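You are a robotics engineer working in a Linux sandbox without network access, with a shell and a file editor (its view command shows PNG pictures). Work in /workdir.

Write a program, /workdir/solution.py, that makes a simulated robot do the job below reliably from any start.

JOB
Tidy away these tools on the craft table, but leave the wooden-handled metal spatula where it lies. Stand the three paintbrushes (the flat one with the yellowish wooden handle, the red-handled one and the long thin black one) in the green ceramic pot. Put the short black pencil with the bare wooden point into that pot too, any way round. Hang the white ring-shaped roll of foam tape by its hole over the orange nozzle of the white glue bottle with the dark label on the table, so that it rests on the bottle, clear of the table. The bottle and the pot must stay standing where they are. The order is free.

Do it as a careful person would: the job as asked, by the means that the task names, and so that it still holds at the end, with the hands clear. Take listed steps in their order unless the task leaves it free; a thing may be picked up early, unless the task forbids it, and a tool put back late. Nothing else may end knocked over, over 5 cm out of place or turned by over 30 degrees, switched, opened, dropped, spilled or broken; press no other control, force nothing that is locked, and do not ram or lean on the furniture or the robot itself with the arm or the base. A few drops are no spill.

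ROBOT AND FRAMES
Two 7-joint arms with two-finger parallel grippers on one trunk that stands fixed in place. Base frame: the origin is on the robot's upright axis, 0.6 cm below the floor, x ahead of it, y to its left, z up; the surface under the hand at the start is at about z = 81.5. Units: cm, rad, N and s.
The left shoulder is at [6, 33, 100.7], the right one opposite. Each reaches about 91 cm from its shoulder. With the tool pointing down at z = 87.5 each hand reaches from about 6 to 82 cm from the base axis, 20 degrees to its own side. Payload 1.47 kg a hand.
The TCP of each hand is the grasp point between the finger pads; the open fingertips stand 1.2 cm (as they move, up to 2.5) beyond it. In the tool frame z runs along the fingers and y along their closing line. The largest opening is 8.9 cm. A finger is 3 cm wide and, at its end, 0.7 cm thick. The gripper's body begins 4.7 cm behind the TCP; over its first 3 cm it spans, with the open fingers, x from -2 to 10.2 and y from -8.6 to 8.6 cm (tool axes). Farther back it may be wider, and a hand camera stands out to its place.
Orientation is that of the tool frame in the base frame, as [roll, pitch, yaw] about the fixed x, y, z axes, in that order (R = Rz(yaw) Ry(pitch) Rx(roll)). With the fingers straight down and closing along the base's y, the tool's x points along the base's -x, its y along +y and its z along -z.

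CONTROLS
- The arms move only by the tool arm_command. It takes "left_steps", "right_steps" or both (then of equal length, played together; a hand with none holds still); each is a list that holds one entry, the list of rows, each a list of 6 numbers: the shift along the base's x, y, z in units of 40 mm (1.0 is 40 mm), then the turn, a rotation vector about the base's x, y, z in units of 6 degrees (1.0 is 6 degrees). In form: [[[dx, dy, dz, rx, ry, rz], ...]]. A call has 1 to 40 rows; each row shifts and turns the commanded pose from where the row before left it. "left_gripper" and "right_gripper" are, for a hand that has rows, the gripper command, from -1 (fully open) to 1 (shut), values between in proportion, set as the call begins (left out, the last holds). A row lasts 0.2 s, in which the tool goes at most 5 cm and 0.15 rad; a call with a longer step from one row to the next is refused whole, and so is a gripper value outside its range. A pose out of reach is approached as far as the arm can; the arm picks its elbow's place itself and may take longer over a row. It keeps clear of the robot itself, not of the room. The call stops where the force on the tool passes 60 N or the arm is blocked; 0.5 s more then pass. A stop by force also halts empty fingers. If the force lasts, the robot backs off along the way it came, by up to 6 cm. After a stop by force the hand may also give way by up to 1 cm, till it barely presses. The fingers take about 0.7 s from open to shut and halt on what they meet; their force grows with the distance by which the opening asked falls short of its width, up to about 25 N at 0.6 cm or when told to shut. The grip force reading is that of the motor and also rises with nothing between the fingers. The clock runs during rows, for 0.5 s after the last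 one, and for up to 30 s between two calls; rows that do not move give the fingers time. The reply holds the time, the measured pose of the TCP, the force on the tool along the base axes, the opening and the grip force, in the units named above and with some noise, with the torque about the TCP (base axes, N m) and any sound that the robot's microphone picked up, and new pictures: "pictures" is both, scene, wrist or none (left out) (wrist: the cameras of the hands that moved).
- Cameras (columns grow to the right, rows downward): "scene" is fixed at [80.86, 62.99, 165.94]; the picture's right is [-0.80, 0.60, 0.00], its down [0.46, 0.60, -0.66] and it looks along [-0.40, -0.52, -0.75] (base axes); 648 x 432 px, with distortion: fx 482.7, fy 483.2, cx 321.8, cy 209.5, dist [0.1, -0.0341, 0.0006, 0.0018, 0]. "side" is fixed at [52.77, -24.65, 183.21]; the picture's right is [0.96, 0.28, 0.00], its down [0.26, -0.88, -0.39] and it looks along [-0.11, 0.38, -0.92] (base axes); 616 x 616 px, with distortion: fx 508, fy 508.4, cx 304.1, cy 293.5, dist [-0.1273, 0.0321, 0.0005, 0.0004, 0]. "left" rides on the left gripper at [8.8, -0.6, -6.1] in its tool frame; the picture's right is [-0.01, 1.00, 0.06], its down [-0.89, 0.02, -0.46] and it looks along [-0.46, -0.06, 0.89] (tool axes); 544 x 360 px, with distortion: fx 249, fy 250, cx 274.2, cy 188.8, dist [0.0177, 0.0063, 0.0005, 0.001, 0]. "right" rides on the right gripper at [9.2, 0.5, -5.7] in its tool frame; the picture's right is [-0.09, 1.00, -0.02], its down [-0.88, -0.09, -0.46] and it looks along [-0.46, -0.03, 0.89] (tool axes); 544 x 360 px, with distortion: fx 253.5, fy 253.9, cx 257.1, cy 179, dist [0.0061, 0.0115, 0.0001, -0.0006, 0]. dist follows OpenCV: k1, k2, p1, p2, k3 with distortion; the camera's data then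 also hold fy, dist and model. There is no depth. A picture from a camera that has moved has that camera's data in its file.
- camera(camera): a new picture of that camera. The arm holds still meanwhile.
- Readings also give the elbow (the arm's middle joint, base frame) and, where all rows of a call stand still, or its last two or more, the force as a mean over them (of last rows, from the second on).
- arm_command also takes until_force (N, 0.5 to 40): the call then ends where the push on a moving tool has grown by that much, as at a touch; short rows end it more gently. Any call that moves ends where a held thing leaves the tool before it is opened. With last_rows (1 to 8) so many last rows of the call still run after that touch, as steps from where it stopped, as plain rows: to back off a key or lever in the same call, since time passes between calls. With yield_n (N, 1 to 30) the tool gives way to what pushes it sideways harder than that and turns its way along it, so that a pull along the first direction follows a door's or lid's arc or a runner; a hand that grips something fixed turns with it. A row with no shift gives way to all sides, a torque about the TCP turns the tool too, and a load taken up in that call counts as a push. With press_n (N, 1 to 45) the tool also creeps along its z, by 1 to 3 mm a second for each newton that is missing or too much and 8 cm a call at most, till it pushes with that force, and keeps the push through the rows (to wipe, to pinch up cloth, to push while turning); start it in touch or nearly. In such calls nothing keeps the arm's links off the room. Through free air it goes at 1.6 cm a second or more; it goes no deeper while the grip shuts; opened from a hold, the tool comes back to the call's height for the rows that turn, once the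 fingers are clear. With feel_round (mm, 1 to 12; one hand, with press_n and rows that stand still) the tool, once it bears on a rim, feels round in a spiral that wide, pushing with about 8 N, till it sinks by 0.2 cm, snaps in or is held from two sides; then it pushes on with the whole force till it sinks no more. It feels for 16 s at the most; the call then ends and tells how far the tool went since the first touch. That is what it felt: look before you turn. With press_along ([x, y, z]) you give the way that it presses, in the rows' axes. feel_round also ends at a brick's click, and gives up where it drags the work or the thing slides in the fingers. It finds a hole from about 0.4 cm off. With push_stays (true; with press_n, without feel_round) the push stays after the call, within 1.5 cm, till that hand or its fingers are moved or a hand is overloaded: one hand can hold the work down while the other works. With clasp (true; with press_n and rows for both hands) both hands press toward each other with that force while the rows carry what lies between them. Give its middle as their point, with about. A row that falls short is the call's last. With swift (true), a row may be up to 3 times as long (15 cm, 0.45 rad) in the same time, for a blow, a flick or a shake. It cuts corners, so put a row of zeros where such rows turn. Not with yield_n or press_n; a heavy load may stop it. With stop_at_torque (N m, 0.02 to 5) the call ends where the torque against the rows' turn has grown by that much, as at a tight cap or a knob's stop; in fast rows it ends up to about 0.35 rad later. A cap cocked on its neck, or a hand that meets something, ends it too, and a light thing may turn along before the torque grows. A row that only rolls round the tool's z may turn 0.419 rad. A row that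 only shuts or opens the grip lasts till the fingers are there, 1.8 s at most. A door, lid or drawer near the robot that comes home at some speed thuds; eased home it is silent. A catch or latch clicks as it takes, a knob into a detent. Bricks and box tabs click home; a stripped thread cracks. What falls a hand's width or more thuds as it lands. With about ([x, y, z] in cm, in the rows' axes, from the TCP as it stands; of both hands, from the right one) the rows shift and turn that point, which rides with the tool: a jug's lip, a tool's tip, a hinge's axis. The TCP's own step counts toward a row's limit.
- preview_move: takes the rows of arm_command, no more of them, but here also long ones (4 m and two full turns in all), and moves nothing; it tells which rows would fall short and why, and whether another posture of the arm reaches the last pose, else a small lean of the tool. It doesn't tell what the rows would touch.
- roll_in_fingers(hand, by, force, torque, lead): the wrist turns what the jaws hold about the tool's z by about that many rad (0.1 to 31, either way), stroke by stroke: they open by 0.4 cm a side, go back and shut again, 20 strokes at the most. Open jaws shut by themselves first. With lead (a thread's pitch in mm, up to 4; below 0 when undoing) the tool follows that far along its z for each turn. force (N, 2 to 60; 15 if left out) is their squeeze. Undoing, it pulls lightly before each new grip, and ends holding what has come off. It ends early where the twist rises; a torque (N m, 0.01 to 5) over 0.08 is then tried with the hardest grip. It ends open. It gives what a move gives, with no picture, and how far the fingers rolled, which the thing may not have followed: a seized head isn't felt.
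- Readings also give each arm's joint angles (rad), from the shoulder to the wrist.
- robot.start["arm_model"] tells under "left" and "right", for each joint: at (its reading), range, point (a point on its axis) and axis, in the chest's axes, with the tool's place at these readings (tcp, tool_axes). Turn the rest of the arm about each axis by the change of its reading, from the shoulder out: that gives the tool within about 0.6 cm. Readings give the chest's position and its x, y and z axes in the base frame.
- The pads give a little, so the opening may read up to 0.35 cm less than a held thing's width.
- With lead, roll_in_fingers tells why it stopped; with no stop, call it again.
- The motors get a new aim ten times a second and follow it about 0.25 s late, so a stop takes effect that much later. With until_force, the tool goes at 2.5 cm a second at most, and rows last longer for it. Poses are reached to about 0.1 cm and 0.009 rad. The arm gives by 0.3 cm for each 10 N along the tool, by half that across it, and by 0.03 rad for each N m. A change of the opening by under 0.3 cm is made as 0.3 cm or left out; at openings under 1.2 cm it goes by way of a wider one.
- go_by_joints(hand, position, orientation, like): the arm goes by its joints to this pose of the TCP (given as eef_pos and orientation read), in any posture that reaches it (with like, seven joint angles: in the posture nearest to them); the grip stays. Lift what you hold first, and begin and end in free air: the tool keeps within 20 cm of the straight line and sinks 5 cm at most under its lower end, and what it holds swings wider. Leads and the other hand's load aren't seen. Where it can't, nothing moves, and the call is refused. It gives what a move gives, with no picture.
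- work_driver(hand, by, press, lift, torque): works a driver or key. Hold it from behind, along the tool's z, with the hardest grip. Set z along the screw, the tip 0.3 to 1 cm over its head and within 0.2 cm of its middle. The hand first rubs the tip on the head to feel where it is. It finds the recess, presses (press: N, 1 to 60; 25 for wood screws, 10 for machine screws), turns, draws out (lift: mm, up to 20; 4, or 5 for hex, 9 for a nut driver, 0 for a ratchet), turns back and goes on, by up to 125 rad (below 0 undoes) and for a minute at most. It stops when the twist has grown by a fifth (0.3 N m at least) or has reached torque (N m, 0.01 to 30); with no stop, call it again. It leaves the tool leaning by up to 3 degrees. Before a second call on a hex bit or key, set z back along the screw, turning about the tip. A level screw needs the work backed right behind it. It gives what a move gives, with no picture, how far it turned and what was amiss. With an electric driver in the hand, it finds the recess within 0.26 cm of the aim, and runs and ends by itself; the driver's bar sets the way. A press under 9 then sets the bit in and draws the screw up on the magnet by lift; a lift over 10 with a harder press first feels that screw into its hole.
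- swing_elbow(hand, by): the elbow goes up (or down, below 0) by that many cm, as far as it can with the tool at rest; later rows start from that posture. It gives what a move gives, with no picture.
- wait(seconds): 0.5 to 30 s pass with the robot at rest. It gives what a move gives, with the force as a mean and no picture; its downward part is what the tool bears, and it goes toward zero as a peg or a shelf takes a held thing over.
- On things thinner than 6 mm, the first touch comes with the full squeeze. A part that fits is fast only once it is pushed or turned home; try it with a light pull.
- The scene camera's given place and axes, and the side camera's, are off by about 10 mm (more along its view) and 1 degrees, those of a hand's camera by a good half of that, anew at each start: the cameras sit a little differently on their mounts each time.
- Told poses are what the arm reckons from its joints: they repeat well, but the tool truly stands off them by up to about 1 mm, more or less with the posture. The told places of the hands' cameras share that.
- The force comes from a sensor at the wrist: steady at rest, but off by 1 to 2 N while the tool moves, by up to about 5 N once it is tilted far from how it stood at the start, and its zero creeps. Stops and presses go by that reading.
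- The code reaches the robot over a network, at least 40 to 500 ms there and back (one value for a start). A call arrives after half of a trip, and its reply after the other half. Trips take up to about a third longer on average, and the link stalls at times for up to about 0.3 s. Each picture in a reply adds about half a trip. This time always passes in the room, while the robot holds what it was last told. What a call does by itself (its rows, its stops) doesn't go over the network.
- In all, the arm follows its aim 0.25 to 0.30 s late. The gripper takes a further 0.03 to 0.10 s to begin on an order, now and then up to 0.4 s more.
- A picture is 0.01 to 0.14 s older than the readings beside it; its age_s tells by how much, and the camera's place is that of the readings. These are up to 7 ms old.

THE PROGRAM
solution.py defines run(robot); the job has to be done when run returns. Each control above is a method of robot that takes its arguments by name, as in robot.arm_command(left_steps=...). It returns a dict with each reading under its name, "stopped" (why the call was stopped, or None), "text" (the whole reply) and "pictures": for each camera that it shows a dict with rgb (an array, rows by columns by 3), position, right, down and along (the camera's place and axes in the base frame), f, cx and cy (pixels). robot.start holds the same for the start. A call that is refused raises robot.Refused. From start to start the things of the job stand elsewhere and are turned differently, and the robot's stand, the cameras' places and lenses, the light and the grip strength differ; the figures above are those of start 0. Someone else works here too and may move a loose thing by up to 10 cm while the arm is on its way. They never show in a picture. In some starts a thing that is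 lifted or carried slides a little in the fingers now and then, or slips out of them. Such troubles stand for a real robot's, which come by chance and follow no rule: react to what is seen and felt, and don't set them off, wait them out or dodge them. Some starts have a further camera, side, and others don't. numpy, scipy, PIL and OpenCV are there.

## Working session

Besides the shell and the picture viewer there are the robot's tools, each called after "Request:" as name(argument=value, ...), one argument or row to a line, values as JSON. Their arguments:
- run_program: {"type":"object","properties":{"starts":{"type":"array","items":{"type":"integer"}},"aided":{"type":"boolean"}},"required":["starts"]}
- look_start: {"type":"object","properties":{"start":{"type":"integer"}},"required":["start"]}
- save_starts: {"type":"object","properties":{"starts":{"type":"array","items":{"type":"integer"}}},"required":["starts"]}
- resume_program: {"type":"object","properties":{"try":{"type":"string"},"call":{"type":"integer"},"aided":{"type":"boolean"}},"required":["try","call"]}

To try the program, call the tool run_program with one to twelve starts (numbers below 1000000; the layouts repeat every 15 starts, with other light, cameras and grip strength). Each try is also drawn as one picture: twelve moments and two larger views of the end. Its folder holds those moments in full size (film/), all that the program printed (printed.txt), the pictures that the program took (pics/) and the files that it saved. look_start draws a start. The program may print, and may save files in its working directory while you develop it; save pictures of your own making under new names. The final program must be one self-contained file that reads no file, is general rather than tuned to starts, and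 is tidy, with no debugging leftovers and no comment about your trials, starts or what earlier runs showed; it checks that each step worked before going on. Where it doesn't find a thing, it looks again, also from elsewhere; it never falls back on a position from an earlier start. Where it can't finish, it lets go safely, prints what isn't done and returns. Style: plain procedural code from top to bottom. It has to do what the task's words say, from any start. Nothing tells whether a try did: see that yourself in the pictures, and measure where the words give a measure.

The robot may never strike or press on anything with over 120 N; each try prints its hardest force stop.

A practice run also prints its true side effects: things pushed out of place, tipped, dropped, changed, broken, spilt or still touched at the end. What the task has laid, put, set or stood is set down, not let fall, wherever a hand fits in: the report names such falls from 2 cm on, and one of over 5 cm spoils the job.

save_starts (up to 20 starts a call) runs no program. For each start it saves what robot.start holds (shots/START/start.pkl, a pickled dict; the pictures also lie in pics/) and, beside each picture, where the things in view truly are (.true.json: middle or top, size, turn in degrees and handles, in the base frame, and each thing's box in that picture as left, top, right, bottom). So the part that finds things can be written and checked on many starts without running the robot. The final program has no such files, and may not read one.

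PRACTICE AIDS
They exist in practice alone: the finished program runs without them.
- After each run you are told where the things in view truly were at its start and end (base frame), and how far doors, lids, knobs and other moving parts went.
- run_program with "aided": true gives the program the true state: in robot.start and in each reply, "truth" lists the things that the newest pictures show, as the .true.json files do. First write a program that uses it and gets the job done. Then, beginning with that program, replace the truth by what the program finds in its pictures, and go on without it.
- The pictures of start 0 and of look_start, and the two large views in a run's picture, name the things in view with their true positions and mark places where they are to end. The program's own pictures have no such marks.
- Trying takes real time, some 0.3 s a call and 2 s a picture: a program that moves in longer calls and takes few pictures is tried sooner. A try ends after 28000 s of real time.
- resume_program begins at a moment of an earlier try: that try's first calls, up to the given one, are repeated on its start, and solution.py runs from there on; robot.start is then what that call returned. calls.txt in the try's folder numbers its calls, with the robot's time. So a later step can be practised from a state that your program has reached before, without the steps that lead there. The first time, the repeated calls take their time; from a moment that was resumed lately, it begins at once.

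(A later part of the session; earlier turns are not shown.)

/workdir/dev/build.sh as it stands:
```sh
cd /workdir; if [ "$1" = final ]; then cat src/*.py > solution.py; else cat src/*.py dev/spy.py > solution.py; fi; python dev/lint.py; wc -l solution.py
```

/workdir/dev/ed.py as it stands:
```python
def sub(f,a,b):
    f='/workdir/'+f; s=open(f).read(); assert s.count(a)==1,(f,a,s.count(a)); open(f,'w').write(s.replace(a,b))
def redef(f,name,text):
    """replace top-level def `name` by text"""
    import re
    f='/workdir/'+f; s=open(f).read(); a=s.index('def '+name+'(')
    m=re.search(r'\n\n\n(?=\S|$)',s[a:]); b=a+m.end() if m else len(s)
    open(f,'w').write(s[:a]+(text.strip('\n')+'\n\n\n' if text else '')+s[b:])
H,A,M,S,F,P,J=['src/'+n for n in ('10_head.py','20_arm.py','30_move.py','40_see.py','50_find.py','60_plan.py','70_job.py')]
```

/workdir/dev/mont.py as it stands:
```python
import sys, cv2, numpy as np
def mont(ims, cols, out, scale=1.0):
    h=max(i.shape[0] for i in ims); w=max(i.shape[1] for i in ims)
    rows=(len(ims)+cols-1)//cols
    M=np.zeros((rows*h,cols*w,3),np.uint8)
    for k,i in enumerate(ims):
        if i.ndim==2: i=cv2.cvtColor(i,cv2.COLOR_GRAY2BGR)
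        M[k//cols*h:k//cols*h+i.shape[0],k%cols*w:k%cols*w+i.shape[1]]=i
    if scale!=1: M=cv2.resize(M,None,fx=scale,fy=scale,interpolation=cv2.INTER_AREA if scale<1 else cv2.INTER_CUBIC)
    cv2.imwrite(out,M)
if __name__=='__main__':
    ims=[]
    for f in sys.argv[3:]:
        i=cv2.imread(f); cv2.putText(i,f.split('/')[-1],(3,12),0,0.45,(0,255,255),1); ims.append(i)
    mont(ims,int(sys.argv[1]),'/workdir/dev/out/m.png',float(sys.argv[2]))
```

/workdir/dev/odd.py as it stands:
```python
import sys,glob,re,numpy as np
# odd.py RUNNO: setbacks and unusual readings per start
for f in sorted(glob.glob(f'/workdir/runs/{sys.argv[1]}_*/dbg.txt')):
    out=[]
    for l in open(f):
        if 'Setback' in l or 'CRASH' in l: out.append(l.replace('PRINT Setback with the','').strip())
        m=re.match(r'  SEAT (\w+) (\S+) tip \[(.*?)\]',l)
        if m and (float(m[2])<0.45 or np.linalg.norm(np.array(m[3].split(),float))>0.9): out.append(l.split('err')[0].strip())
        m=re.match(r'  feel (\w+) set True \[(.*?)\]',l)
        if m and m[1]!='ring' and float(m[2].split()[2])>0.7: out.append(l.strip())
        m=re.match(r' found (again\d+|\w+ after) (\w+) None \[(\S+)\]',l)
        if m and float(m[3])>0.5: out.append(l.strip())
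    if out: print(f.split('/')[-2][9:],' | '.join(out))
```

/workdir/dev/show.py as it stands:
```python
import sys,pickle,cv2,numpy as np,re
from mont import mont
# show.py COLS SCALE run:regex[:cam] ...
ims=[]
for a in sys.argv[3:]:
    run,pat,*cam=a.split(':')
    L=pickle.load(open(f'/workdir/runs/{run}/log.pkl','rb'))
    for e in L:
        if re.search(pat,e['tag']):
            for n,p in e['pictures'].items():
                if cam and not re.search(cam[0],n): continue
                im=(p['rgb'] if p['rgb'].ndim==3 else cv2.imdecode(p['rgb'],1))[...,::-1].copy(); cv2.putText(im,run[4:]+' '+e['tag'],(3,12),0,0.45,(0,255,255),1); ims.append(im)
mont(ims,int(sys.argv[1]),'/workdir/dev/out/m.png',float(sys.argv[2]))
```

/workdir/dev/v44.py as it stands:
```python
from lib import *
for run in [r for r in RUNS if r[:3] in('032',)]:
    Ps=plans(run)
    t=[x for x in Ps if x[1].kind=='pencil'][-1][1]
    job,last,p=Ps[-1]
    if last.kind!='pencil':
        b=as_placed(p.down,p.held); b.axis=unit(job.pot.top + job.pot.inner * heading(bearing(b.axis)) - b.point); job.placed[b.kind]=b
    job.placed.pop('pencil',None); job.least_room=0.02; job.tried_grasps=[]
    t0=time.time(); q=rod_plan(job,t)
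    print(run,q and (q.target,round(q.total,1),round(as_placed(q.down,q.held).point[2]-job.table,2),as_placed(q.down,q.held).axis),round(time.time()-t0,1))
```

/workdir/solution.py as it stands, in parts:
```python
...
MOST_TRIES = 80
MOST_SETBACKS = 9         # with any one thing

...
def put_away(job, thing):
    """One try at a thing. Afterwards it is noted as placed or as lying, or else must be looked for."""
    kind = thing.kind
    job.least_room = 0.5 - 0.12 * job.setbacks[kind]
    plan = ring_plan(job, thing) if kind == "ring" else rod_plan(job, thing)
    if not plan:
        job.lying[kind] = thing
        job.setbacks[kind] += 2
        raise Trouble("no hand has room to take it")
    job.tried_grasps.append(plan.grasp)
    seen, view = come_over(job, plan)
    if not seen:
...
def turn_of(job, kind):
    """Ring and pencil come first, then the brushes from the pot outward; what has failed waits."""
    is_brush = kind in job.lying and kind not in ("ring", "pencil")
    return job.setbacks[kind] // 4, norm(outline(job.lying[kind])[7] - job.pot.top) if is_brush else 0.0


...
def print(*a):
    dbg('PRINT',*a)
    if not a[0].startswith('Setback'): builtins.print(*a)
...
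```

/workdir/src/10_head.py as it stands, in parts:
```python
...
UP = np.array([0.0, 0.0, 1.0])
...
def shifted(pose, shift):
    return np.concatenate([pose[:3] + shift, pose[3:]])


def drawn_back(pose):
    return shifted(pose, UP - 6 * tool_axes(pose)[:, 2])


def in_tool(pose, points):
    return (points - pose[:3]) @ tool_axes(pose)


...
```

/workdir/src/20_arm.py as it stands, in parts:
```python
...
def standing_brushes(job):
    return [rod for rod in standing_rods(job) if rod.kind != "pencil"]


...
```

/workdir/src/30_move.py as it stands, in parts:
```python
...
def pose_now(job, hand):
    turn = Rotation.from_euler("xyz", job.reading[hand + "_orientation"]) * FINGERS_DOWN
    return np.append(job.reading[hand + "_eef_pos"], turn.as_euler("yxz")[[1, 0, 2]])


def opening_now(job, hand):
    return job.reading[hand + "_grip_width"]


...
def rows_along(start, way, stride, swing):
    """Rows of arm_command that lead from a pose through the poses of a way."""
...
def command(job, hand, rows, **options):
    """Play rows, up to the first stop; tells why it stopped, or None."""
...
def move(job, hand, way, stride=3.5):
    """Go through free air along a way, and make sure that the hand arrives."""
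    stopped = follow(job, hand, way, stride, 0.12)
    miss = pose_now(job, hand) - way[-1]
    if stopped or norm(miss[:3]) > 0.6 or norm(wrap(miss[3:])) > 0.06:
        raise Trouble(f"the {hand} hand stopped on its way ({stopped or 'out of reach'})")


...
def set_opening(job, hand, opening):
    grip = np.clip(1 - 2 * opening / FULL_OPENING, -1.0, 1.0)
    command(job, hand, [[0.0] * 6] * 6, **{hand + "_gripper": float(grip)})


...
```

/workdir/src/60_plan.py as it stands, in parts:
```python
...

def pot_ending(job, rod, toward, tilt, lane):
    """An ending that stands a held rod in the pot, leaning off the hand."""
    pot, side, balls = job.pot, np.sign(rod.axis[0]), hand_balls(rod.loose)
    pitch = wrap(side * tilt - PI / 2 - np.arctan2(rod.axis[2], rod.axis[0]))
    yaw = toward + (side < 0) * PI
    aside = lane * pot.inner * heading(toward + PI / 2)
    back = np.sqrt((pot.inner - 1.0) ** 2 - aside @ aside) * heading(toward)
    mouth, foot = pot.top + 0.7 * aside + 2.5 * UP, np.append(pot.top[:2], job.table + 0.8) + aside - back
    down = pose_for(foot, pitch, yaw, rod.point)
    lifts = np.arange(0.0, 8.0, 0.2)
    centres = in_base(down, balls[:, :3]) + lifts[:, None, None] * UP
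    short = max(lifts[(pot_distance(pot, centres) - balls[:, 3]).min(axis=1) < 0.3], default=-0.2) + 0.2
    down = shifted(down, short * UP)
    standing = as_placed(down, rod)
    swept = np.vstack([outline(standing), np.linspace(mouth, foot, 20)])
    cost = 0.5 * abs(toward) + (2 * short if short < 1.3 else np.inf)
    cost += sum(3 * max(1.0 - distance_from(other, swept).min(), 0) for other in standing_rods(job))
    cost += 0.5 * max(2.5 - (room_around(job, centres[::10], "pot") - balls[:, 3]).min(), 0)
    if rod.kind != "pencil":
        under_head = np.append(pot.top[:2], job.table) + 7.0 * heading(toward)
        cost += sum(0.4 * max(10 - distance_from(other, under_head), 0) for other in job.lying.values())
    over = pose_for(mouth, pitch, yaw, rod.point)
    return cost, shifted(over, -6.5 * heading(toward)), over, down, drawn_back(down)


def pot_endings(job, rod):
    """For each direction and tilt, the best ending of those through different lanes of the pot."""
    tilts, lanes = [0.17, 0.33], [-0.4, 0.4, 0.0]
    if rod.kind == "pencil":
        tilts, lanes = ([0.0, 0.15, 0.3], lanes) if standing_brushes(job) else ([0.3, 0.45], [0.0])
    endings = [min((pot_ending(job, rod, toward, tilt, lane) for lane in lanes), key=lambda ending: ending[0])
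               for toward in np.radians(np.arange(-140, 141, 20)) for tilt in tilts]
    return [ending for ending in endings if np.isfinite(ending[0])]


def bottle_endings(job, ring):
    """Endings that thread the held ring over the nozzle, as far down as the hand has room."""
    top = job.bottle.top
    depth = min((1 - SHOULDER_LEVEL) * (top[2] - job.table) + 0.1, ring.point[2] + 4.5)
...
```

```bash
cd /workdir/dev && python3 - <<'EOF'
from ed import *
sub(P,'''(2 * short if short < 1.3 else np.inf)''','''(2 * short if short < most_short else np.inf)''')
sub(P,'def pot_ending(job, rod, toward, tilt, lane):','def pot_ending(job, rod, toward, tilt, lane, most_short):')
redef(P,'pot_endings','''def pot_endings(job, rod):
    """For each direction and tilt, the best ending of those through different lanes of the pot."""
    if rod.kind != "pencil":
        tilts, lanes, most_short = [0.17, 0.33], [-0.4, 0.4, 0.0], 1.3
    elif standing_brushes(job):
        tilts, lanes, most_short = [0.0, 0.15, 0.3], [-0.4, 0.4, 0.0], 3.0
    else:
        tilts, lanes, most_short = [0.3, 0.45], [0.0], 1.3
    endings = [min((pot_ending(job, rod, toward, tilt, lane, most_short) for lane in lanes),
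                   key=lambda ending: ending[0])
               for toward in np.radians(np.arange(-140, 141, 20)) for tilt in tilts]
    return [ending for ending in endings if np.isfinite(ending[0])]
''')
EOF
python3 v44.py
```

```text
032_start177 ('pot', np.float64(11.6), np.float64(3.4), array([0., 0., 1.])) 17.7
032_start178 ('pot', np.float64(14.1), np.float64(3.4), array([ 0.07, -0.13,  0.99])) 16.3
032_start179 ('table', np.float64(1.7), np.float64(0.05), array([ 1., -0., -0.])) 22.7
032_start180 ('pot', np.float64(8.3), np.float64(3.0), array([0., 0., 1.])) 19.3
032_start181 ('table', np.float64(1.2), np.float64(0.05), array([ 1., -0.,  0.])) 17.7
032_start182 ('pot', np.float64(14.3), np.float64(3.0), array([ 0., -0.,  1.])) 18.4
032_start183 ('pot', np.float64(10.7), np.float64(2.6), array([0.03, 0.15, 0.99])) 19.9
032_start184 ('pot', np.float64(9.5), np.float64(3.0), array([ 0., -0.,  1.])) 19.1
032_start185 ('pot', np.float64(8.5), np.float64(3.0), array([ 0., -0.,  1.])) 18.8
032_start186 ('pot', np.float64(10.3), np.float64(3.0), array([ 0., -0.,  1.])) 22.2
032_start187 ('pot', np.float64(10.6), np.float64(3.0), array([0., 0., 1.])) 20.8
032_start188 ('pot', np.float64(6.3), np.float64(3.0), array([-0.,  0.,  1.])) 11.2
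```

```bash
cd /workdir/dev && python3 - <<'EOF'
from ed import *
sub(H,'MOST_SETBACKS = 9         #','MOST_SETBACKS = 12        #')
sub(J,'0.5 - 0.12 * job.setbacks[kind]','0.5 - 0.09 * job.setbacks[kind]')
sub(J,'job.setbacks[kind] // 4,','job.setbacks[kind] // 6,')
EOF
cat > force_last.py <<'EOF'

_turn=turn_of
def turn_of(job,kind):
    return (9,0) if kind=='pencil' else _turn(job,kind)
EOF
cd ..; sh dev/build.sh; cat dev/force_last.py >> solution.py
```

```text
1589 solution.py
```

Request:
run_program(
  starts=[178,177,185],
  aided=true,
)

```text
start 178: the program ran to its end; ended at 629 s after 290 calls; force stops 0; side effects: none; picture: runs/033_start178/film.png
truly, at the start (base frame, cm): paste spatula middle [77.4, 4.2, 74.6], turned -150.0 degrees; flat paintbrush middle [66.1, -22.8, 74.3], turned -76.0 degrees; brush pot middle [38.5, -4.0, 78.4], turned 168.0 degrees; soft dusting brush middle [50.9, -21.5, 74.4], turned -39.0 degrees; fine paintbrush middle [75.3, 9.6, 74.2], turned 20.0 degrees; black pencil middle [47.1, -2.4, 74.2], turned -19.0 degrees; foam tape roll middle [49.8, 16.0, 74.3], turned 31.0 degrees; glue bottle middle [54.7, 34.9, 82.1], turned 180.0 degrees
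truly, at the end (base frame, cm): paste spatula middle [77.4, 4.2, 74.6], turned -150.0 degrees; flat paintbrush middle [40.4, -5.3, 82.7], turned -79.0 degrees; brush pot middle [38.5, -4.0, 78.4], turned 167.0 degrees; soft dusting brush middle [39.2, -5.4, 81.5], turned -63.0 degrees; fine paintbrush middle [38.4, -6.0, 81.8], turned -68.0 degrees; black pencil middle [37.6, -2.5, 78.2], turned 36.0 degrees; foam tape roll middle [54.8, 35.0, 84.4], turned 62.0 degrees; glue bottle middle [54.7, 34.9, 82.1], turned 180.0 degrees
All is put away.

start 177: the program ran to its end; ended at 575 s after 286 calls; force stops 0; side effects: none; picture: runs/033_start177/film.png
truly, at the start (base frame, cm): paste spatula middle [77.7, 4.6, 74.8], turned -153.0 degrees; flat paintbrush middle [61.9, -23.8, 74.6], turned -95.0 degrees; brush pot middle [44.1, -4.3, 78.6], turned 97.0 degrees; soft dusting brush middle [40.7, -18.5, 74.6], turned 6.0 degrees; fine paintbrush middle [75.9, 10.2, 74.4], turned 17.0 degrees; black pencil middle [40.6, -30.5, 74.5], turned -32.0 degrees; foam tape roll middle [56.3, 1.2, 74.5], turned -102.0 degrees; glue bottle middle [62.7, 19.6, 81.9], turned 74.0 degrees
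truly, at the end (base frame, cm): paste spatula middle [77.7, 4.6, 74.8], turned -153.0 degrees; flat paintbrush middle [46.2, -3.4, 82.6], turned -5.0 degrees; brush pot middle [44.1, -4.3, 78.6], turned 97.0 degrees; soft dusting brush middle [45.6, -4.6, 81.7], turned -7.0 degrees; fine paintbrush middle [45.7, -5.6, 82.0], turned -12.0 degrees; black pencil middle [42.3, -4.8, 78.5], turned -79.0 degrees; foam tape roll middle [62.8, 19.5, 84.2], turned -99.0 degrees; glue bottle middle [62.7, 19.5, 81.9], turned 73.0 degrees
All is put away.

start 185: the program ran to its end; ended at 721 s after 383 calls; force stops 0; side effects: none; picture: runs/033_start185/film.png
truly, at the start (base frame, cm): paste spatula middle [84.6, 5.2, 80.7], turned -149.0 degrees; flat paintbrush middle [57.9, -19.6, 80.4], turned -109.0 degrees; brush pot middle [57.0, -5.0, 84.9], turned 170.0 degrees; soft dusting brush middle [71.9, -23.9, 80.5], turned -67.0 degrees; fine paintbrush middle [82.4, 11.1, 80.3], turned 20.0 degrees; black pencil middle [41.9, -18.4, 80.3], turned 106.0 degrees; foam tape roll middle [50.4, 3.1, 80.4], turned 92.0 degrees; glue bottle middle [53.7, 14.0, 88.3], turned -162.0 degrees
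truly, at the end (base frame, cm): paste spatula middle [84.6, 5.2, 80.7], turned -149.0 degrees; flat paintbrush middle [59.3, -5.4, 89.0], turned -4.0 degrees; brush pot middle [57.1, -5.0, 84.9], turned 170.0 degrees; soft dusting brush middle [58.7, -4.1, 88.3], turned 0.0 degrees; fine paintbrush middle [58.9, -6.2, 88.6], turned -4.0 degrees; black pencil middle [55.3, -3.8, 84.7], turned 61.0 degrees; foam tape roll middle [53.6, 14.0, 90.7], turned 159.0 degrees; glue bottle middle [53.7, 14.0, 88.3], turned -162.0 degrees
All is put away.
```

```bash
cd /workdir && python3 dev/odd.py 033; grep -h "pencil set\|INPLACE pencil\|standing pencil" runs/033*/dbg.txt; sh dev/build.sh
```

```text
177 foam tape: a finger met something above the table.
178 SEAT pencil 0.4 tip [ 1.77 -0.    0.15] turn 0.0
185 thin black brush: it slipped in the fingers. | thin black brush: it slipped in the fingers. | pencil: it is not well in the fingers.
  feel pencil set False [-0.13 -0.16  0.04] [-0.1 -0.7  1. ]
  hold pencil set 0.64 27.5
  grip pencil set 1.69 1.68 0.1
  standing pencil 0.47
  INPLACE pencil True pot [44.1  -4.3  83.05]
  feel pencil set True [-0.   -0.1   0.39] [ 0.3 -0.5  0.5]
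  grip pencil set 1.67 1.68 0.0
  feel pencil set False [ 0.03 -0.03 -0.09] [ 0.2 -0.5  0.2]
  hold pencil set 0.63 27.8
  grip pencil set 1.67 1.68 0.1
  standing pencil 0.79
  INPLACE pencil True pot [38.49 -3.95 82.86]
  feel pencil set False [0.02 0.08 0.07] [0.5 0.4 0.4]
  hold pencil set 0.73 27.5
  grip pencil set 1.79 1.82 0.1
  standing pencil 0.38
  INPLACE pencil True pot [56.98 -5.01 89.79]
1589 solution.py
```

Request:
run_program(
  starts=[178,189,190,191,192,193,194,195,196,197,198,199],
)

```text
start 178: the program ran to its end; ended at 653 s after 288 calls; force stops 0; side effects: none; picture: runs/034_start178/film.png
truly, at the start (base frame, cm): paste spatula middle [77.4, 4.2, 74.6], turned -150.0 degrees; flat paintbrush middle [66.1, -22.8, 74.3], turned -76.0 degrees; brush pot middle [38.5, -4.0, 78.4], turned 168.0 degrees; soft dusting brush middle [50.9, -21.5, 74.4], turned -39.0 degrees; fine paintbrush middle [75.3, 9.6, 74.2], turned 20.0 degrees; black pencil middle [47.1, -2.4, 74.2], turned -19.0 degrees; foam tape roll middle [49.8, 16.0, 74.3], turned 31.0 degrees; glue bottle middle [54.7, 34.9, 82.1], turned 180.0 degrees
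truly, at the end (base frame, cm): paste spatula middle [77.4, 4.2, 74.6], turned -150.0 degrees; flat paintbrush middle [39.4, -5.9, 82.3], turned -43.0 degrees; brush pot middle [38.4, -4.0, 78.4], turned 167.0 degrees; soft dusting brush middle [39.8, -4.8, 81.5], turned -38.0 degrees; fine paintbrush middle [38.6, -6.3, 82.0], turned -46.0 degrees; black pencil middle [39.4, -4.0, 77.9], turned -79.0 degrees; foam tape roll middle [54.8, 35.0, 84.4], turned 61.0 degrees; glue bottle middle [54.7, 34.9, 82.1], turned 180.0 degrees
All is put away.

start 189: the program ran to its end; ended at 448 s after 247 calls; force stops 0; side effects: none; picture: runs/034_start189/film.png
truly, at the start (base frame, cm): paste spatula middle [76.6, 2.8, 81.1], turned -152.0 degrees; flat paintbrush middle [61.6, -23.5, 80.7], turned -101.0 degrees; brush pot middle [58.9, 6.9, 85.2], turned 152.0 degrees; soft dusting brush middle [31.0, -33.5, 80.8], turned 54.0 degrees; fine paintbrush middle [74.6, 8.9, 80.6], turned 17.0 degrees; black pencil middle [36.6, 0.0, 80.6], turned 156.0 degrees; foam tape roll middle [42.0, 13.3, 80.7], turned -74.0 degrees; glue bottle middle [53.3, 15.2, 88.6], turned -31.0 degrees
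truly, at the end (base frame, cm): paste spatula middle [76.6, 2.8, 81.1], turned -152.0 degrees; flat paintbrush middle [57.2, 8.2, 89.3], turned 139.0 degrees; brush pot middle [58.9, 6.8, 85.2], turned 152.0 degrees; soft dusting brush middle [61.1, 6.4, 88.8], turned 33.0 degrees; fine paintbrush middle [60.4, 8.5, 88.8], turned 26.0 degrees; black pencil middle [58.7, 7.0, 84.4], turned -134.0 degrees; foam tape roll middle [53.4, 15.2, 91.0], turned -28.0 degrees; glue bottle middle [53.3, 15.2, 88.6], turned -31.0 degrees
All is put away.

start 190: the program ran to its end; ended at 522 s after 269 calls; force stops 0; side effects: none; picture: runs/034_start190/film.png
truly, at the start (base frame, cm): paste spatula middle [76.0, 9.5, 73.7], turned -146.0 degrees; flat paintbrush middle [46.9, -21.3, 73.5], turned -156.0 degrees; brush pot middle [54.8, -1.6, 77.5], turned 25.0 degrees; soft dusting brush middle [64.6, -18.9, 73.5], turned 117.0 degrees; fine paintbrush middle [73.5, 14.9, 73.3], turned 24.0 degrees; black pencil middle [40.3, -10.5, 73.4], turned 35.0 degrees; foam tape roll middle [41.1, 1.7, 73.4], turned -82.0 degrees; glue bottle middle [58.5, 18.4, 81.2], turned 178.0 degrees; paper hat cutout middle [65.0, 60.7, 73.1], turned 147.0 degrees; greeting card middle [65.9, 78.9, 73.0], turned -83.0 degrees; fox card middle [62.0, 47.9, 73.1], turned -41.0 degrees; plywood sledge shape middle [69.2, 56.5, 73.3], turned 70.0 degrees; paper poinsettia middle [69.4, 56.8, 73.0], turned 64.0 degrees; paper poinsettia middle [71.0, 58.2, 73.1], turned -14.0 degrees; paper baubles cutout middle [70.7, 53.2, 73.2], turned -130.0 degrees; paper poinsettia middle [72.4, 56.3, 73.1], turned -1.0 degrees
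truly, at the end (base frame, cm): paste spatula middle [76.0, 9.5, 73.7], turned -146.0 degrees; flat paintbrush middle [56.1, -3.5, 81.5], turned -25.0 degrees; brush pot middle [54.8, -1.6, 77.5], turned 25.0 degrees; soft dusting brush middle [55.7, -0.4, 80.6], turned 67.0 degrees; fine paintbrush middle [55.6, -2.7, 81.2], turned -30.0 degrees; black pencil middle [55.3, -0.9, 76.9], turned 137.0 degrees; foam tape roll middle [58.7, 18.4, 83.5], turned -74.0 degrees; glue bottle middle [58.7, 18.4, 81.2], turned 177.0 degrees
All is put away.

start 191: the program ran to its end; ended at 614 s after 266 calls; force stops 0; side effects: none; picture: runs/034_start191/film.png
truly, at the start (base frame, cm): paste spatula middle [79.2, 1.7, 83.6], turned -151.0 degrees; flat paintbrush middle [63.2, -29.3, 83.3], turned -96.0 degrees; brush pot middle [43.8, -2.3, 87.9], turned -18.0 degrees; soft dusting brush middle [52.8, -25.9, 83.4], turned 34.0 degrees; fine paintbrush middle [77.0, 7.8, 83.2], turned 18.0 degrees; black pencil middle [40.2, -24.2, 83.2], turned 77.0 degrees; foam tape roll middle [52.2, 11.3, 83.3], turned 49.0 degrees; glue bottle middle [58.0, 21.8, 91.8], turned 123.0 degrees
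truly, at the end (base frame, cm): paste spatula middle [79.2, 1.7, 83.6], turned -151.0 degrees; flat paintbrush middle [46.2, -3.5, 92.6], turned 10.0 degrees; brush pot middle [43.8, -2.3, 87.9], turned -18.0 degrees; soft dusting brush middle [44.0, -0.6, 91.4], turned 93.0 degrees; fine paintbrush middle [43.0, -0.3, 92.4], turned 75.0 degrees; black pencil middle [44.1, -1.4, 87.2], turned 152.0 degrees; foam tape roll middle [58.0, 21.8, 94.3], turned 54.0 degrees; glue bottle middle [58.0, 21.8, 91.8], turned 123.0 degrees
All is put away.

start 192: the program ran to its end; ended at 600 s after 293 calls; force stops 0; side effects: none; picture: runs/034_start192/film.png
truly, at the start (base frame, cm): paste spatula middle [77.7, 4.6, 74.8], turned -153.0 degrees; flat paintbrush middle [61.9, -23.8, 74.6], turned -95.0 degrees; brush pot middle [44.1, -4.3, 78.6], turned 97.0 degrees; soft dusting brush middle [40.7, -18.5, 74.6], turned 6.0 degrees; fine paintbrush middle [75.9, 10.2, 74.4], turned 17.0 degrees; black pencil middle [40.6, -30.5, 74.5], turned -32.0 degrees; foam tape roll middle [56.3, 1.2, 74.5], turned -102.0 degrees; glue bottle middle [62.7, 19.6, 81.9], turned 74.0 degrees
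truly, at the end (base frame, cm): paste spatula middle [77.7, 4.6, 74.8], turned -153.0 degrees; flat paintbrush middle [45.2, -4.6, 82.9], turned -18.0 degrees; brush pot middle [44.1, -4.3, 78.6], turned 97.0 degrees; soft dusting brush middle [45.7, -4.7, 81.8], turned 13.0 degrees; fine paintbrush middle [45.4, -3.7, 82.3], turned -11.0 degrees; black pencil middle [44.6, -4.5, 78.0], turned -93.0 degrees; foam tape roll middle [62.8, 19.6, 84.2], turned -100.0 degrees; glue bottle middle [62.7, 19.6, 81.9], turned 74.0 degrees
All is put away.

start 193: the program ran to its end; ended at 605 s after 287 calls; force stops 0; side effects: none; picture: runs/034_start193/film.png
truly, at the start (base frame, cm): paste spatula middle [77.4, 4.2, 74.6], turned -150.0 degrees; flat paintbrush middle [66.1, -22.8, 74.3], turned -76.0 degrees; brush pot middle [38.5, -4.0, 78.4], turned 168.0 degrees; soft dusting brush middle [50.9, -21.5, 74.4], turned -39.0 degrees; fine paintbrush middle [75.3, 9.6, 74.2], turned 20.0 degrees; black pencil middle [47.1, -2.4, 74.2], turned -19.0 degrees; foam tape roll middle [49.8, 16.0, 74.3], turned 31.0 degrees; glue bottle middle [54.7, 34.9, 82.1], turned 180.0 degrees; small sorting dish middle [72.7, -18.0, 75.1], turned -119.0 degrees; clear wrapper middle [69.4, 11.8, 74.4], its own corners [[66.6, 13.4, 73.9], [66.7, 10.6, 73.9], [72.2, 11.8, 73.9], [72.6, 12.3, 74.2]], 69% lying open
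truly, at the end (base frame, cm): paste spatula middle [77.4, 4.2, 74.6], turned -150.0 degrees; flat paintbrush middle [40.9, -4.3, 82.6], turned -45.0 degrees; brush pot middle [38.5, -4.0, 78.4], turned 167.0 degrees; soft dusting brush middle [39.6, -5.1, 81.5], turned -36.0 degrees; fine paintbrush middle [39.0, -6.4, 82.2], turned -30.0 degrees; black pencil middle [38.5, -3.2, 78.4], turned -82.0 degrees; foam tape roll middle [54.7, 35.0, 84.4], turned 61.0 degrees; glue bottle middle [54.7, 34.9, 82.1], turned 180.0 degrees
All is put away.

start 194: the program ran to its end; ended at 777 s after 398 calls; force stops 0; side effects: none; picture: runs/034_start194/film.png
truly, at the start (base frame, cm): paste spatula middle [71.3, 11.8, 73.3], turned -144.0 degrees; flat paintbrush middle [61.0, -17.7, 73.1], turned -87.0 degrees; brush pot middle [50.0, -2.2, 77.0], turned 103.0 degrees; soft dusting brush middle [47.1, -26.8, 73.2], turned 139.0 degrees; fine paintbrush middle [68.8, 16.9, 72.9], turned 25.0 degrees; black pencil middle [51.7, -16.1, 73.0], turned -18.0 degrees; foam tape roll middle [44.9, 12.3, 73.0], turned 108.0 degrees; glue bottle middle [55.0, 18.7, 80.5], turned 59.0 degrees
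truly, at the end (base frame, cm): paste spatula middle [71.3, 11.8, 73.3], turned -144.0 degrees; flat paintbrush middle [51.9, -2.9, 80.8], turned -20.0 degrees; brush pot middle [50.0, -2.2, 77.0], turned 103.0 degrees; soft dusting brush middle [50.9, -3.6, 80.2], turned -22.0 degrees; fine paintbrush middle [51.9, -2.0, 80.3], turned -17.0 degrees; black pencil middle [50.6, -2.7, 76.5], turned -118.0 degrees; foam tape roll middle [55.1, 18.6, 82.7], turned 114.0 degrees; glue bottle middle [55.0, 18.7, 80.5], turned 59.0 degrees; fox card middle [56.0, 45.5, 72.7], turned 133.0 degrees
All is put away.

start 195: the program ran to its end; ended at 488 s after 283 calls; force stops 0; side effects: none; picture: runs/034_start195/film.png
truly, at the start (base frame, cm): paste spatula middle [74.7, 19.0, 82.3], turned -140.0 degrees; flat paintbrush middle [38.5, -9.3, 81.9], turned 84.0 degrees; brush pot middle [57.5, -11.4, 86.4], turned 96.0 degrees; soft dusting brush middle [67.4, -13.7, 82.0], turned 102.0 degrees; fine paintbrush middle [71.4, 24.5, 81.8], turned 30.0 degrees; black pencil middle [54.6, 9.5, 81.8], turned -113.0 degrees; foam tape roll middle [47.6, 17.5, 81.9], turned 48.0 degrees; glue bottle middle [49.9, 43.0, 90.0], turned -149.0 degrees
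truly, at the end (base frame, cm): paste spatula middle [74.7, 19.0, 82.3], turned -140.0 degrees; flat paintbrush middle [59.5, -10.1, 90.7], turned 59.0 degrees; brush pot middle [57.5, -11.4, 86.4], turned 96.0 degrees; soft dusting brush middle [58.0, -9.8, 89.8], turned 68.0 degrees; fine paintbrush middle [58.9, -13.5, 90.4], turned -14.0 degrees; black pencil middle [57.4, -10.8, 85.7], turned -178.0 degrees; foam tape roll middle [50.0, 42.9, 92.4], turned 20.0 degrees; glue bottle middle [49.9, 43.0, 90.0], turned -149.0 degrees; paper hat cutout middle [53.4, 64.0, 81.6], turned 142.0 degrees; fox card middle [57.3, 60.2, 81.5], turned -34.0 degrees
All is put away.

start 196: the program ran to its end; ended at 611 s after 327 calls; force stops 0; side effects: none; picture: runs/034_start196/film.png
truly, at the start (base frame, cm): paste spatula middle [79.8, -0.8, 84.9], turned -153.0 degrees; flat paintbrush middle [38.5, -24.8, 84.6], turned 79.0 degrees; brush pot middle [38.9, 4.4, 89.2], turned 42.0 degrees; soft dusting brush middle [64.4, -32.8, 84.7], turned 87.0 degrees; fine paintbrush middle [77.9, 5.5, 84.5], turned 16.0 degrees; black pencil middle [61.9, -7.9, 84.5], turned 96.0 degrees; foam tape roll middle [53.0, -2.6, 84.6], turned 151.0 degrees; glue bottle middle [62.1, 10.0, 93.4], turned -74.0 degrees
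truly, at the end (base frame, cm): paste spatula middle [79.8, -0.8, 84.9], turned -153.0 degrees; flat paintbrush middle [39.7, 6.8, 93.7], turned 45.0 degrees; brush pot middle [38.9, 4.4, 89.2], turned 42.0 degrees; soft dusting brush middle [37.3, 5.7, 93.0], turned 102.0 degrees; fine paintbrush middle [38.2, 6.0, 93.2], turned 101.0 degrees; black pencil middle [38.8, 5.2, 88.5], turned -179.0 degrees; foam tape roll middle [61.3, 9.7, 95.8], turned 159.0 degrees; glue bottle middle [62.1, 10.0, 93.4], turned -74.0 degrees
All is put away.

start 197: the program ran to its end; ended at 804 s after 359 calls; force stops 0; side effects: foam tape was dropped, not set down; picture: runs/034_start197/film.png
truly, at the start (base frame, cm): paste spatula middle [76.6, 2.5, 72.4], turned -152.0 degrees; flat paintbrush middle [37.6, -29.7, 72.1], turned 83.0 degrees; brush pot middle [55.5, -29.1, 76.1], turned -24.0 degrees; soft dusting brush middle [62.4, -21.5, 72.2], turned 84.0 degrees; fine paintbrush middle [74.7, 8.0, 72.0], turned 18.0 degrees; black pencil middle [42.9, -13.5, 72.0], turned 96.0 degrees; foam tape roll middle [58.6, 7.2, 72.1], turned -153.0 degrees; glue bottle middle [63.5, 18.6, 79.2], turned -162.0 degrees
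truly, at the end (base frame, cm): paste spatula middle [76.7, 2.4, 72.4], turned -153.0 degrees; flat paintbrush middle [55.8, -27.0, 80.0], turned 62.0 degrees; brush pot middle [55.5, -29.1, 76.1], turned -24.0 degrees; soft dusting brush middle [56.6, -28.1, 79.2], turned 52.0 degrees; fine paintbrush middle [55.7, -31.4, 79.8], turned -38.0 degrees; black pencil middle [55.9, -28.5, 75.5], turned 140.0 degrees; foam tape roll middle [63.3, 19.2, 81.2], turned -109.0 degrees; glue bottle middle [63.5, 18.6, 79.2], turned -162.0 degrees
All is put away.

start 198: the program ran to its end; ended at 597 s after 305 calls; force stops 0; side effects: none; picture: runs/034_start198/film.png
truly, at the start (base frame, cm): paste spatula middle [76.5, -2.3, 85.9], turned -153.0 degrees; flat paintbrush middle [42.4, -34.7, 85.6], turned 77.0 degrees; brush pot middle [47.1, -7.2, 90.3], turned 143.0 degrees; soft dusting brush middle [60.1, -31.0, 85.7], turned -80.0 degrees; fine paintbrush middle [74.5, 4.0, 85.5], turned 16.0 degrees; black pencil middle [33.6, 1.2, 85.5], turned 4.0 degrees; foam tape roll middle [36.4, 11.4, 85.6], turned 0.0 degrees; glue bottle middle [49.2, 11.7, 94.1], turned -35.0 degrees; clear wrapper middle [68.1, 7.2, 85.7], its own corners [[64.6, 8.2, 85.2], [64.9, 5.6, 85.2], [71.6, 7.2, 85.2], [71.5, 8.5, 85.2]], 70% lying open
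truly, at the end (base frame, cm): paste spatula middle [76.5, -2.3, 85.9], turned -153.0 degrees; flat paintbrush middle [47.1, -4.8, 94.7], turned 105.0 degrees; brush pot middle [47.1, -7.2, 90.3], turned 143.0 degrees; soft dusting brush middle [48.8, -8.0, 93.9], turned 1.0 degrees; fine paintbrush middle [44.6, -6.2, 94.6], turned 108.0 degrees; black pencil middle [47.4, -6.0, 89.7], turned 160.0 degrees; foam tape roll middle [49.3, 11.7, 96.6], turned -15.0 degrees; glue bottle middle [49.2, 11.7, 94.1], turned -35.0 degrees
All is put away.

start 199: the program ran to its end; ended at 506 s after 269 calls; force stops 0; side effects: none; picture: runs/034_start199/film.png
truly, at the start (base frame, cm): paste spatula middle [72.7, -0.8, 75.7], turned -152.0 degrees; flat paintbrush middle [59.2, -30.4, 75.4], turned -82.0 degrees; brush pot middle [55.5, -4.8, 79.6], turned -22.0 degrees; soft dusting brush middle [37.4, -19.1, 75.5], turned -22.0 degrees; fine paintbrush middle [70.7, 4.9, 75.3], turned 18.0 degrees; black pencil middle [36.7, 8.8, 75.3], turned -172.0 degrees; foam tape roll middle [37.5, -2.8, 75.4], turned -179.0 degrees; glue bottle middle [46.3, 13.0, 83.0], turned 4.0 degrees; clear wrapper middle [65.6, 6.3, 75.7], its own corners [[64.0, 8.9, 75.6], [62.6, 6.5, 75.1], [67.5, 5.8, 76.0], [68.6, 5.0, 76.3]], 62% lying open
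truly, at the end (base frame, cm): paste spatula middle [72.7, -0.8, 75.7], turned -152.0 degrees; flat paintbrush middle [57.8, -5.8, 83.9], turned 17.0 degrees; brush pot middle [55.5, -4.8, 79.6], turned -22.0 degrees; soft dusting brush middle [56.9, -3.7, 82.9], turned 4.0 degrees; fine paintbrush middle [57.4, -4.7, 83.0], turned 9.0 degrees; black pencil middle [55.4, -4.7, 78.9], turned -178.0 degrees; foam tape roll middle [46.4, 13.0, 85.3], turned -178.0 degrees; glue bottle middle [46.4, 13.0, 83.0], turned 4.0 degrees
All is put away.
```

```bash
cd /workdir && python3 dev/odd.py 034; grep -n "ring\|PRINT\|SURVEYED\|BACK\|MOVEFAIL" runs/034_start197/dbg.txt | cut -c1-190; echo; grep -h -B1 "slipped" runs/0[23]*/dbg.txt | grep -c slipped
```

```text
178 SEAT pencil 0.11 tip [1.3  0.   0.05] turn 4.29
192 pencil: it seems to have moved.
193 SEAT pencil 0.17 tip [1.22 0.   0.2 ] turn -0.86
194 foam tape: a finger met something above the table. | thin black brush: it slipped in the fingers. | thin black brush: it slipped in the fingers.
195 foam tape: the grip does not settle.
196 flat brush: it seems to have moved. | flat brush: it is no longer where it was.
197 foam tape: it slipped in the fingers. | foam tape: it seems to have moved. | SEAT pencil 0.72 tip [ 1.12  0.   -0.1 ] turn -0.86 | thin black brush: it seems to have moved.
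9: found survey ring ('ring', array([58.48,  7.16, 71.8 ]), 0, 1.0, 3.42) [1.0] 
10:SURVEYED [] T 71.0
11:PLAN ring ('left', 'bottle', array([58.48,  7.16, 73.93,  0.  ,  0.  ,  0.39]), 0.0, 0.6, 7.8) cpu 1.15 T 93.6
12:  grip ring hover 7.84 7.88 0.1
13:  hover ring hover ring ('ring', array([58.53,  7.14, 71.8 ]), 0, 0.92, 3.45) [0.67] 0.08
14:  feel ring down False [ 0.01  0.01 -0.06] [ 0.4  0.4 -0.9]
15:  feel ring down True [ 0.04 -0.01  0.38] [-0.4  0.2  0.1]
16:  ring_shows ring down 1.0 [58.53  7.14 71.8 ]
17:  grip ring down 5.74 5.92 5.0
18:  hold ring down 5.92 5.0
19:  ring_shows ring down 1.0 [58.76  6.99 71.94]
20:  MOVEFAIL left at [63.49 18.48 93.98 -0.01 -0.    0.52] goal [63.47 18.56 93.93  0.    0.    0.52] q [0.284, 0.433, -0.049, 1.548, 0.024, 1.157, 0.752] t: 126.7|left_eef_pos: [63.49, 18.
21:PRINT Setback with the foam tape: it slipped in the fingers.
22:  BACK left [63.49 18.48 93.98 -0.01 -0.    0.52] 5.69 4 T 126.7
29: found again1 ring ('ring', array([68.53, -5.02, 71.8 ]), 0, 0.86, 3.41) [0.86] 
30:SURVEYED [] T 192.4
31:PLAN ring ('left', 'bottle', array([68.53, -5.41, 74.22,  0.  ,  0.25,  1.57]), 0.5, 1.1, 7.8) cpu 1.53 T 207.7
32:  grip ring hover 7.82 7.79 0.0
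33:  hover ring hover ring ('ring', array([68.47, -5.19, 71.8 ]), 0, 1.13, 3.45) [0.88] 0.22
34:  feel ring down False [-0.01  0.01 -0.02] [-0.5  0.6 -0.3]
35:  feel ring down True [ 0.07 -0.09  0.41] [-1.1  0.5  0.7]
36:  ring_shows ring down 0.77 [68.69 -5.49 71.8 ]
37:PRINT Setback with the foam tape: it seems to have moved.
38:PLAN ring ('left', 'bottle', array([68.62, -5.56, 74.2 ,  0.  ,  0.25,  1.96]), 1.5, 2.1, 7.9) cpu 1.94 T 234.9
39:  grip ring hover 7.89 7.79 0.0
40:  hover ring hover ring ('ring', array([68.65, -5.18, 71.8 ]), 0, 1.14, 3.39) [0.89] 0.22
41:  feel ring down False [ 0.07 -0.01  0.02] [-0.2  0.6 -0.8]
42:  feel ring down True [0.09 0.01 0.43] [-0.3  0.3  0.7]
43:  grip ring down 5.79 5.99 4.4
44:  hold ring down 5.99 4.3
45:  ring_shows ring down 1.0 [68.9  -5.29 71.92]
46:  hold ring over 5.96 3.5
47:  ring_shows ring over 1.0 [63.79 18.53 89.07]
48:  feel ring set False [-0.    0.05  0.05] [ 0.6  0.3 -0.4]
49:  grip ring set 8.63 8.68 0.2
50:  ring_shows ring after 1.0 [63.28 18.92 81.14]
51:  INPLACE ring True pot [ 55.44 -29.07  80.71]
115:PRINT Setback with the thin black brush: it seems to have moved.
143: found again2 ring None [0.25] 
144:SURVEYED [] T 786.4
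145:PRINT All is put away.

23
```

```bash
cd /workdir && for f in runs/0[123]*/dbg.txt; do grep -B1 "slipped\|left the tool" $f | grep -v "^--" | cut -c1-100 | sed "s|^|$(echo $f | cut -c6-17) |" | grep -B1 "foam" | grep -v "^--"; done | grep -v 028_start173 | head -30; ls runs/034_start197; grep -n "" runs/034_start197/calls.txt | sed -n '58,66p;118,150p' | cut -c1-170
```

```text
014_start120   ring_shows ring down 1.0
014_start120 PRINT Setback with the foam tape: the left hand stopped on its way (stopped in row 6 (left hand): th
014_start120   ring_shows ring down 1.0
014_start120 PRINT Setback with the foam tape: the left hand stopped on its way (stopped in row 5 (left hand): th
015_start121   ring_shows ring down 1.0
015_start121 PRINT Setback with the foam tape: it slipped out of the fingers.
023_start154   ring_shows ring down 1.0
023_start154 PRINT Setback with the foam tape: it slipped out of the fingers.
023_start154   MOVEFAIL left at [36.8  -8.35 83.32 -0.   -0.   -0.  ] goal [36.83 -8.38 86.11 -0.    0.   -0.  ] 
023_start154 PRINT Setback with the foam tape: it slipped out of the fingers.
028_start175   MOVEFAIL left at [58.55 18.35 95.06 -0.01 -0.    0.52] goal [58.55 18.36 95.04  0.    0.    0.52] 
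028_start175 PRINT Setback with the foam tape: it slipped out of the fingers.
030_start175   MOVEFAIL left at [56.47 16.34 94.62 -0.    0.    0.51] goal [58.54 18.35 95.06  0.    0.    0.52] 
030_start175 PRINT Setback with the foam tape: it slipped in the fingers.
034_start197   MOVEFAIL left at [63.49 18.48 93.98 -0.01 -0.    0.52] goal [63.47 18.56 93.93  0.    0.    0.52] 
034_start197 PRINT Setback with the foam tape: it slipped in the fingers.
calls.txt
dbg.txt
film
film.png
log.pkl
pics
printed.txt
solution.py
58:58 116.9 s arm_command
59:59 119.2 s arm_command
60:60 120.5 s arm_command
61:61 120.7 s camera
62:62 122.3 s arm_command
63:63 123.8 s arm_command
64:64 125.3 s arm_command
65:65 126.7 s arm_command
66:66 127.9 s arm_command
118:118 232.5 s arm_command
119:119 234.9 s arm_command
120:120 238.5 s go_by_joints
121:121 240.5 s arm_command
122:122 240.8 s camera
123:123 244.8 s arm_command
124:124 245.1 s camera
125:125 245.9 s preview_move
126:126 247.5 s arm_command
127:127 250.3 s arm_command
128:128 253.9 s arm_command
129:129 254.2 s camera
130:130 255.4 s arm_command
131:131 257.6 s arm_command
132:132 258.9 s arm_command
133:133 259.1 s camera
134:134 261.6 s arm_command
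135:135 263.1 s arm_command
136:136 265.7 s arm_command
137:137 267.5 s arm_command
138:138 269.3 s arm_command
139:139 269.7 s camera
140:140 277.3 s arm_command
141:141 279.7 s arm_command
142:142 281.3 s arm_command
143:143 283.0 s arm_command
144:144 286.2 s go_by_joints
145:145 286.5 s camera
146:146 288.4 s arm_command
147:147 288.7 s camera
148:148 290.5 s arm_command
149:149 290.8 s camera
150:150 295.3 s go_by_joints
```

```bash
cd /workdir/dev && python3 show.py 3 0.75 "034_start197:ring (over|after)" "034_start196:ring after" && echo ok
```

```text
ok
```

View /workdir/dev/out/m.png

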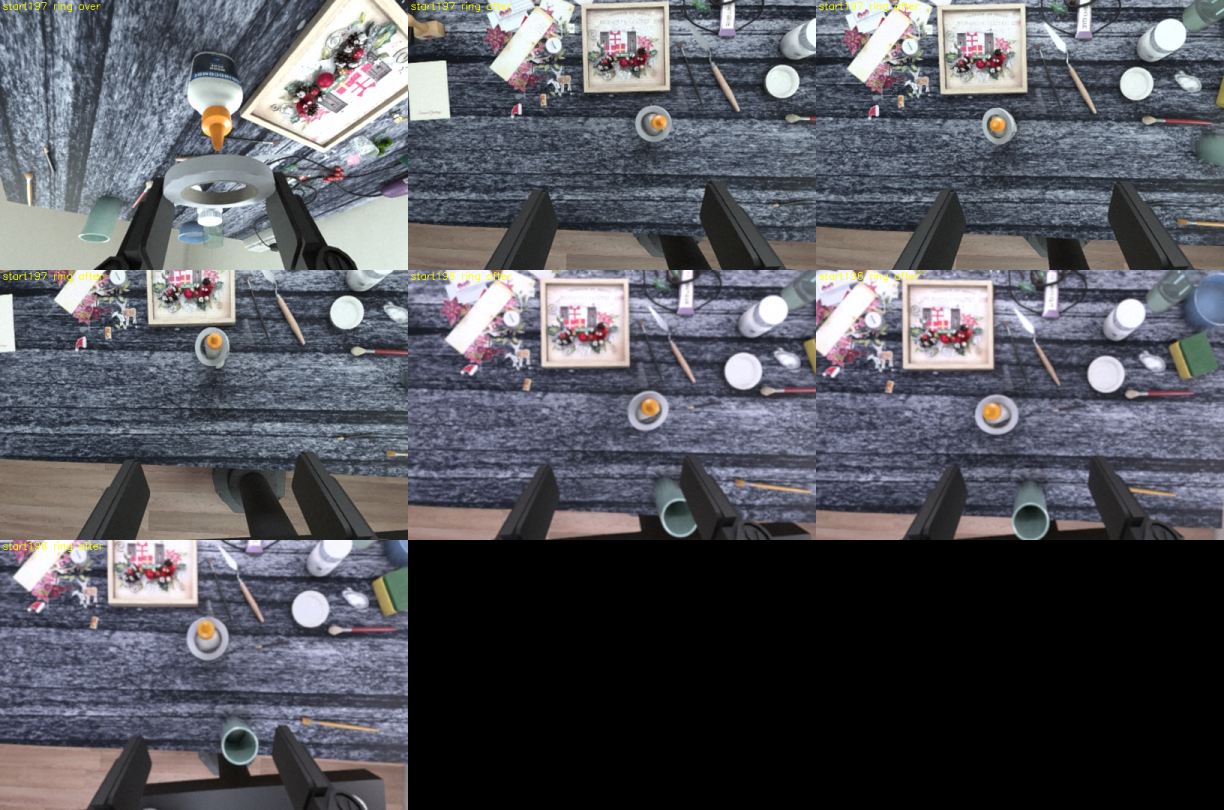

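```bash
cd /workdir && cat src/10_head.py src/20_arm.py src/30_move.py > solution.py && cat >> solution.py <<'EOF'
def run(robot):
    job=Record(robot=robot,reading=robot.start)
    def tell(s):
        r=robot.camera(camera='left')
        print(s,pose_now(job,'left').round(2),opening_now(job,'left'),[t['centre'] for t in r['truth'] if 'foam' in t['name']])
    tell('down'); p=pose_now(job,'left')
    set_opening(job,'left',8.63); tell('open')
    for s in (0.3,0.6,1.0):
        move(job,'left',[p+s*(drawn_back(p)-p)],2.0); tell('away')
EOF
```

```text
(no output)
```

Request:
resume_program(
  try="034_start197",
  call=140,
  aided=true,
)

```text
start 197: the program ran to its end; ended at 286 s after 9 calls; force stops 0; side effects: foam tape was dropped, not set down; picture: runs/035_start197/film.png
truly, at the start (base frame, cm): paste spatula middle [76.6, 2.5, 72.4], turned -152.0 degrees; flat paintbrush middle [37.6, -29.7, 72.1], turned 83.0 degrees; brush pot middle [55.5, -29.1, 76.1], turned -24.0 degrees; soft dusting brush middle [62.4, -21.5, 72.2], turned 84.0 degrees; fine paintbrush middle [74.7, 8.0, 72.0], turned 18.0 degrees; black pencil middle [42.9, -13.5, 72.0], turned 96.0 degrees; foam tape roll middle [58.6, 7.2, 72.1], turned -153.0 degrees; glue bottle middle [63.5, 18.6, 79.2], turned -162.0 degrees
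truly, at the end (base frame, cm): paste spatula middle [76.7, 2.4, 72.4], turned -153.0 degrees; flat paintbrush middle [37.6, -29.7, 72.1], turned 83.0 degrees; brush pot middle [55.5, -29.1, 76.1], turned -24.0 degrees; soft dusting brush middle [62.4, -21.5, 72.2], turned 84.0 degrees; fine paintbrush middle [74.7, 8.0, 72.0], turned 18.0 degrees; black pencil middle [42.9, -13.5, 72.0], turned 96.0 degrees; foam tape roll middle [63.3, 19.2, 81.2], turned -108.0 degrees; glue bottle middle [63.5, 18.6, 79.2], turned -162.0 degrees; clear wrapper middle [69.0, 10.5, 72.2], its own corners [[65.9, 11.0, 71.7], [66.4, 8.7, 71.7], [72.1, 10.5, 71.7], [71.7, 12.0, 71.8]], 71% lying open; Christmas frame middle [81.5, 23.4, 73.0], turned -91.0 degrees; paper deer cutout middle [75.4, 38.9, 71.8], turned 18.0 degrees; paper leaf middle [71.9, 41.7, 71.7], turned 53.0 degrees; frosted paper sprig middle [73.4, 40.9, 71.7], turned 40.0 degrees; fox card middle [70.5, 44.1, 71.8], turned -1.0 degrees; paper leaf middle [78.4, 40.3, 71.8], turned -134.0 degrees; paper leaf sprig middle [81.1, 39.4, 71.7], turned -74.0 degrees
down [6.373e+01 1.826e+01 8.351e+01 1.000e-02 2.500e-01 2.090e+00] 6.68 [[63.4, 18.9, 82.1]]
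open [6.372e+01 1.827e+01 8.350e+01 1.000e-02 2.500e-01 2.090e+00] 8.64 [[63.3, 19.2, 81.2]]
away [6.346e+01 1.868e+01 8.556e+01 1.000e-02 2.500e-01 2.090e+00] 8.64 [[63.3, 19.2, 81.2]]
away [6.334e+01 1.902e+01 8.764e+01 1.000e-02 2.500e-01 2.090e+00] 8.64 [[63.3, 19.2, 81.2]]
away [6.290e+01 1.960e+01 9.024e+01 1.000e-02 2.500e-01 2.090e+00] 8.64 [[63.3, 19.2, 81.2]]
```

```bash
cd /workdir && cat src/10_head.py src/20_arm.py src/30_move.py > solution.py && cat >> solution.py <<'EOF'
def run(robot):
    np.set_printoptions(suppress=True)
    job=Record(robot=robot,reading=robot.start)
    def tell(s):
        r=robot.camera(camera='left'); p=pose_now(job,'left')
        print(s,job.reading['t'],opening_now(job,'left'),job.reading['left_gripper_force'],[in_tool(p,np.array(t['centre'])).round(1) for t in r['truth'] if 'foam' in t['name']])
    tell('grip'); p=pose_now(job,'left')
    top=np.array([63.47,18.56,93.93,0,0,0.52]); up=shifted(p,16*UP)
    for q in (shifted(p,9*UP),up,(up+top)/2,top):
        s=command(job,'left',rows_along(pose_now(job,'left'),[q],3.0,0.12)); tell(str(s))
EOF
```

```text
(no output)
```

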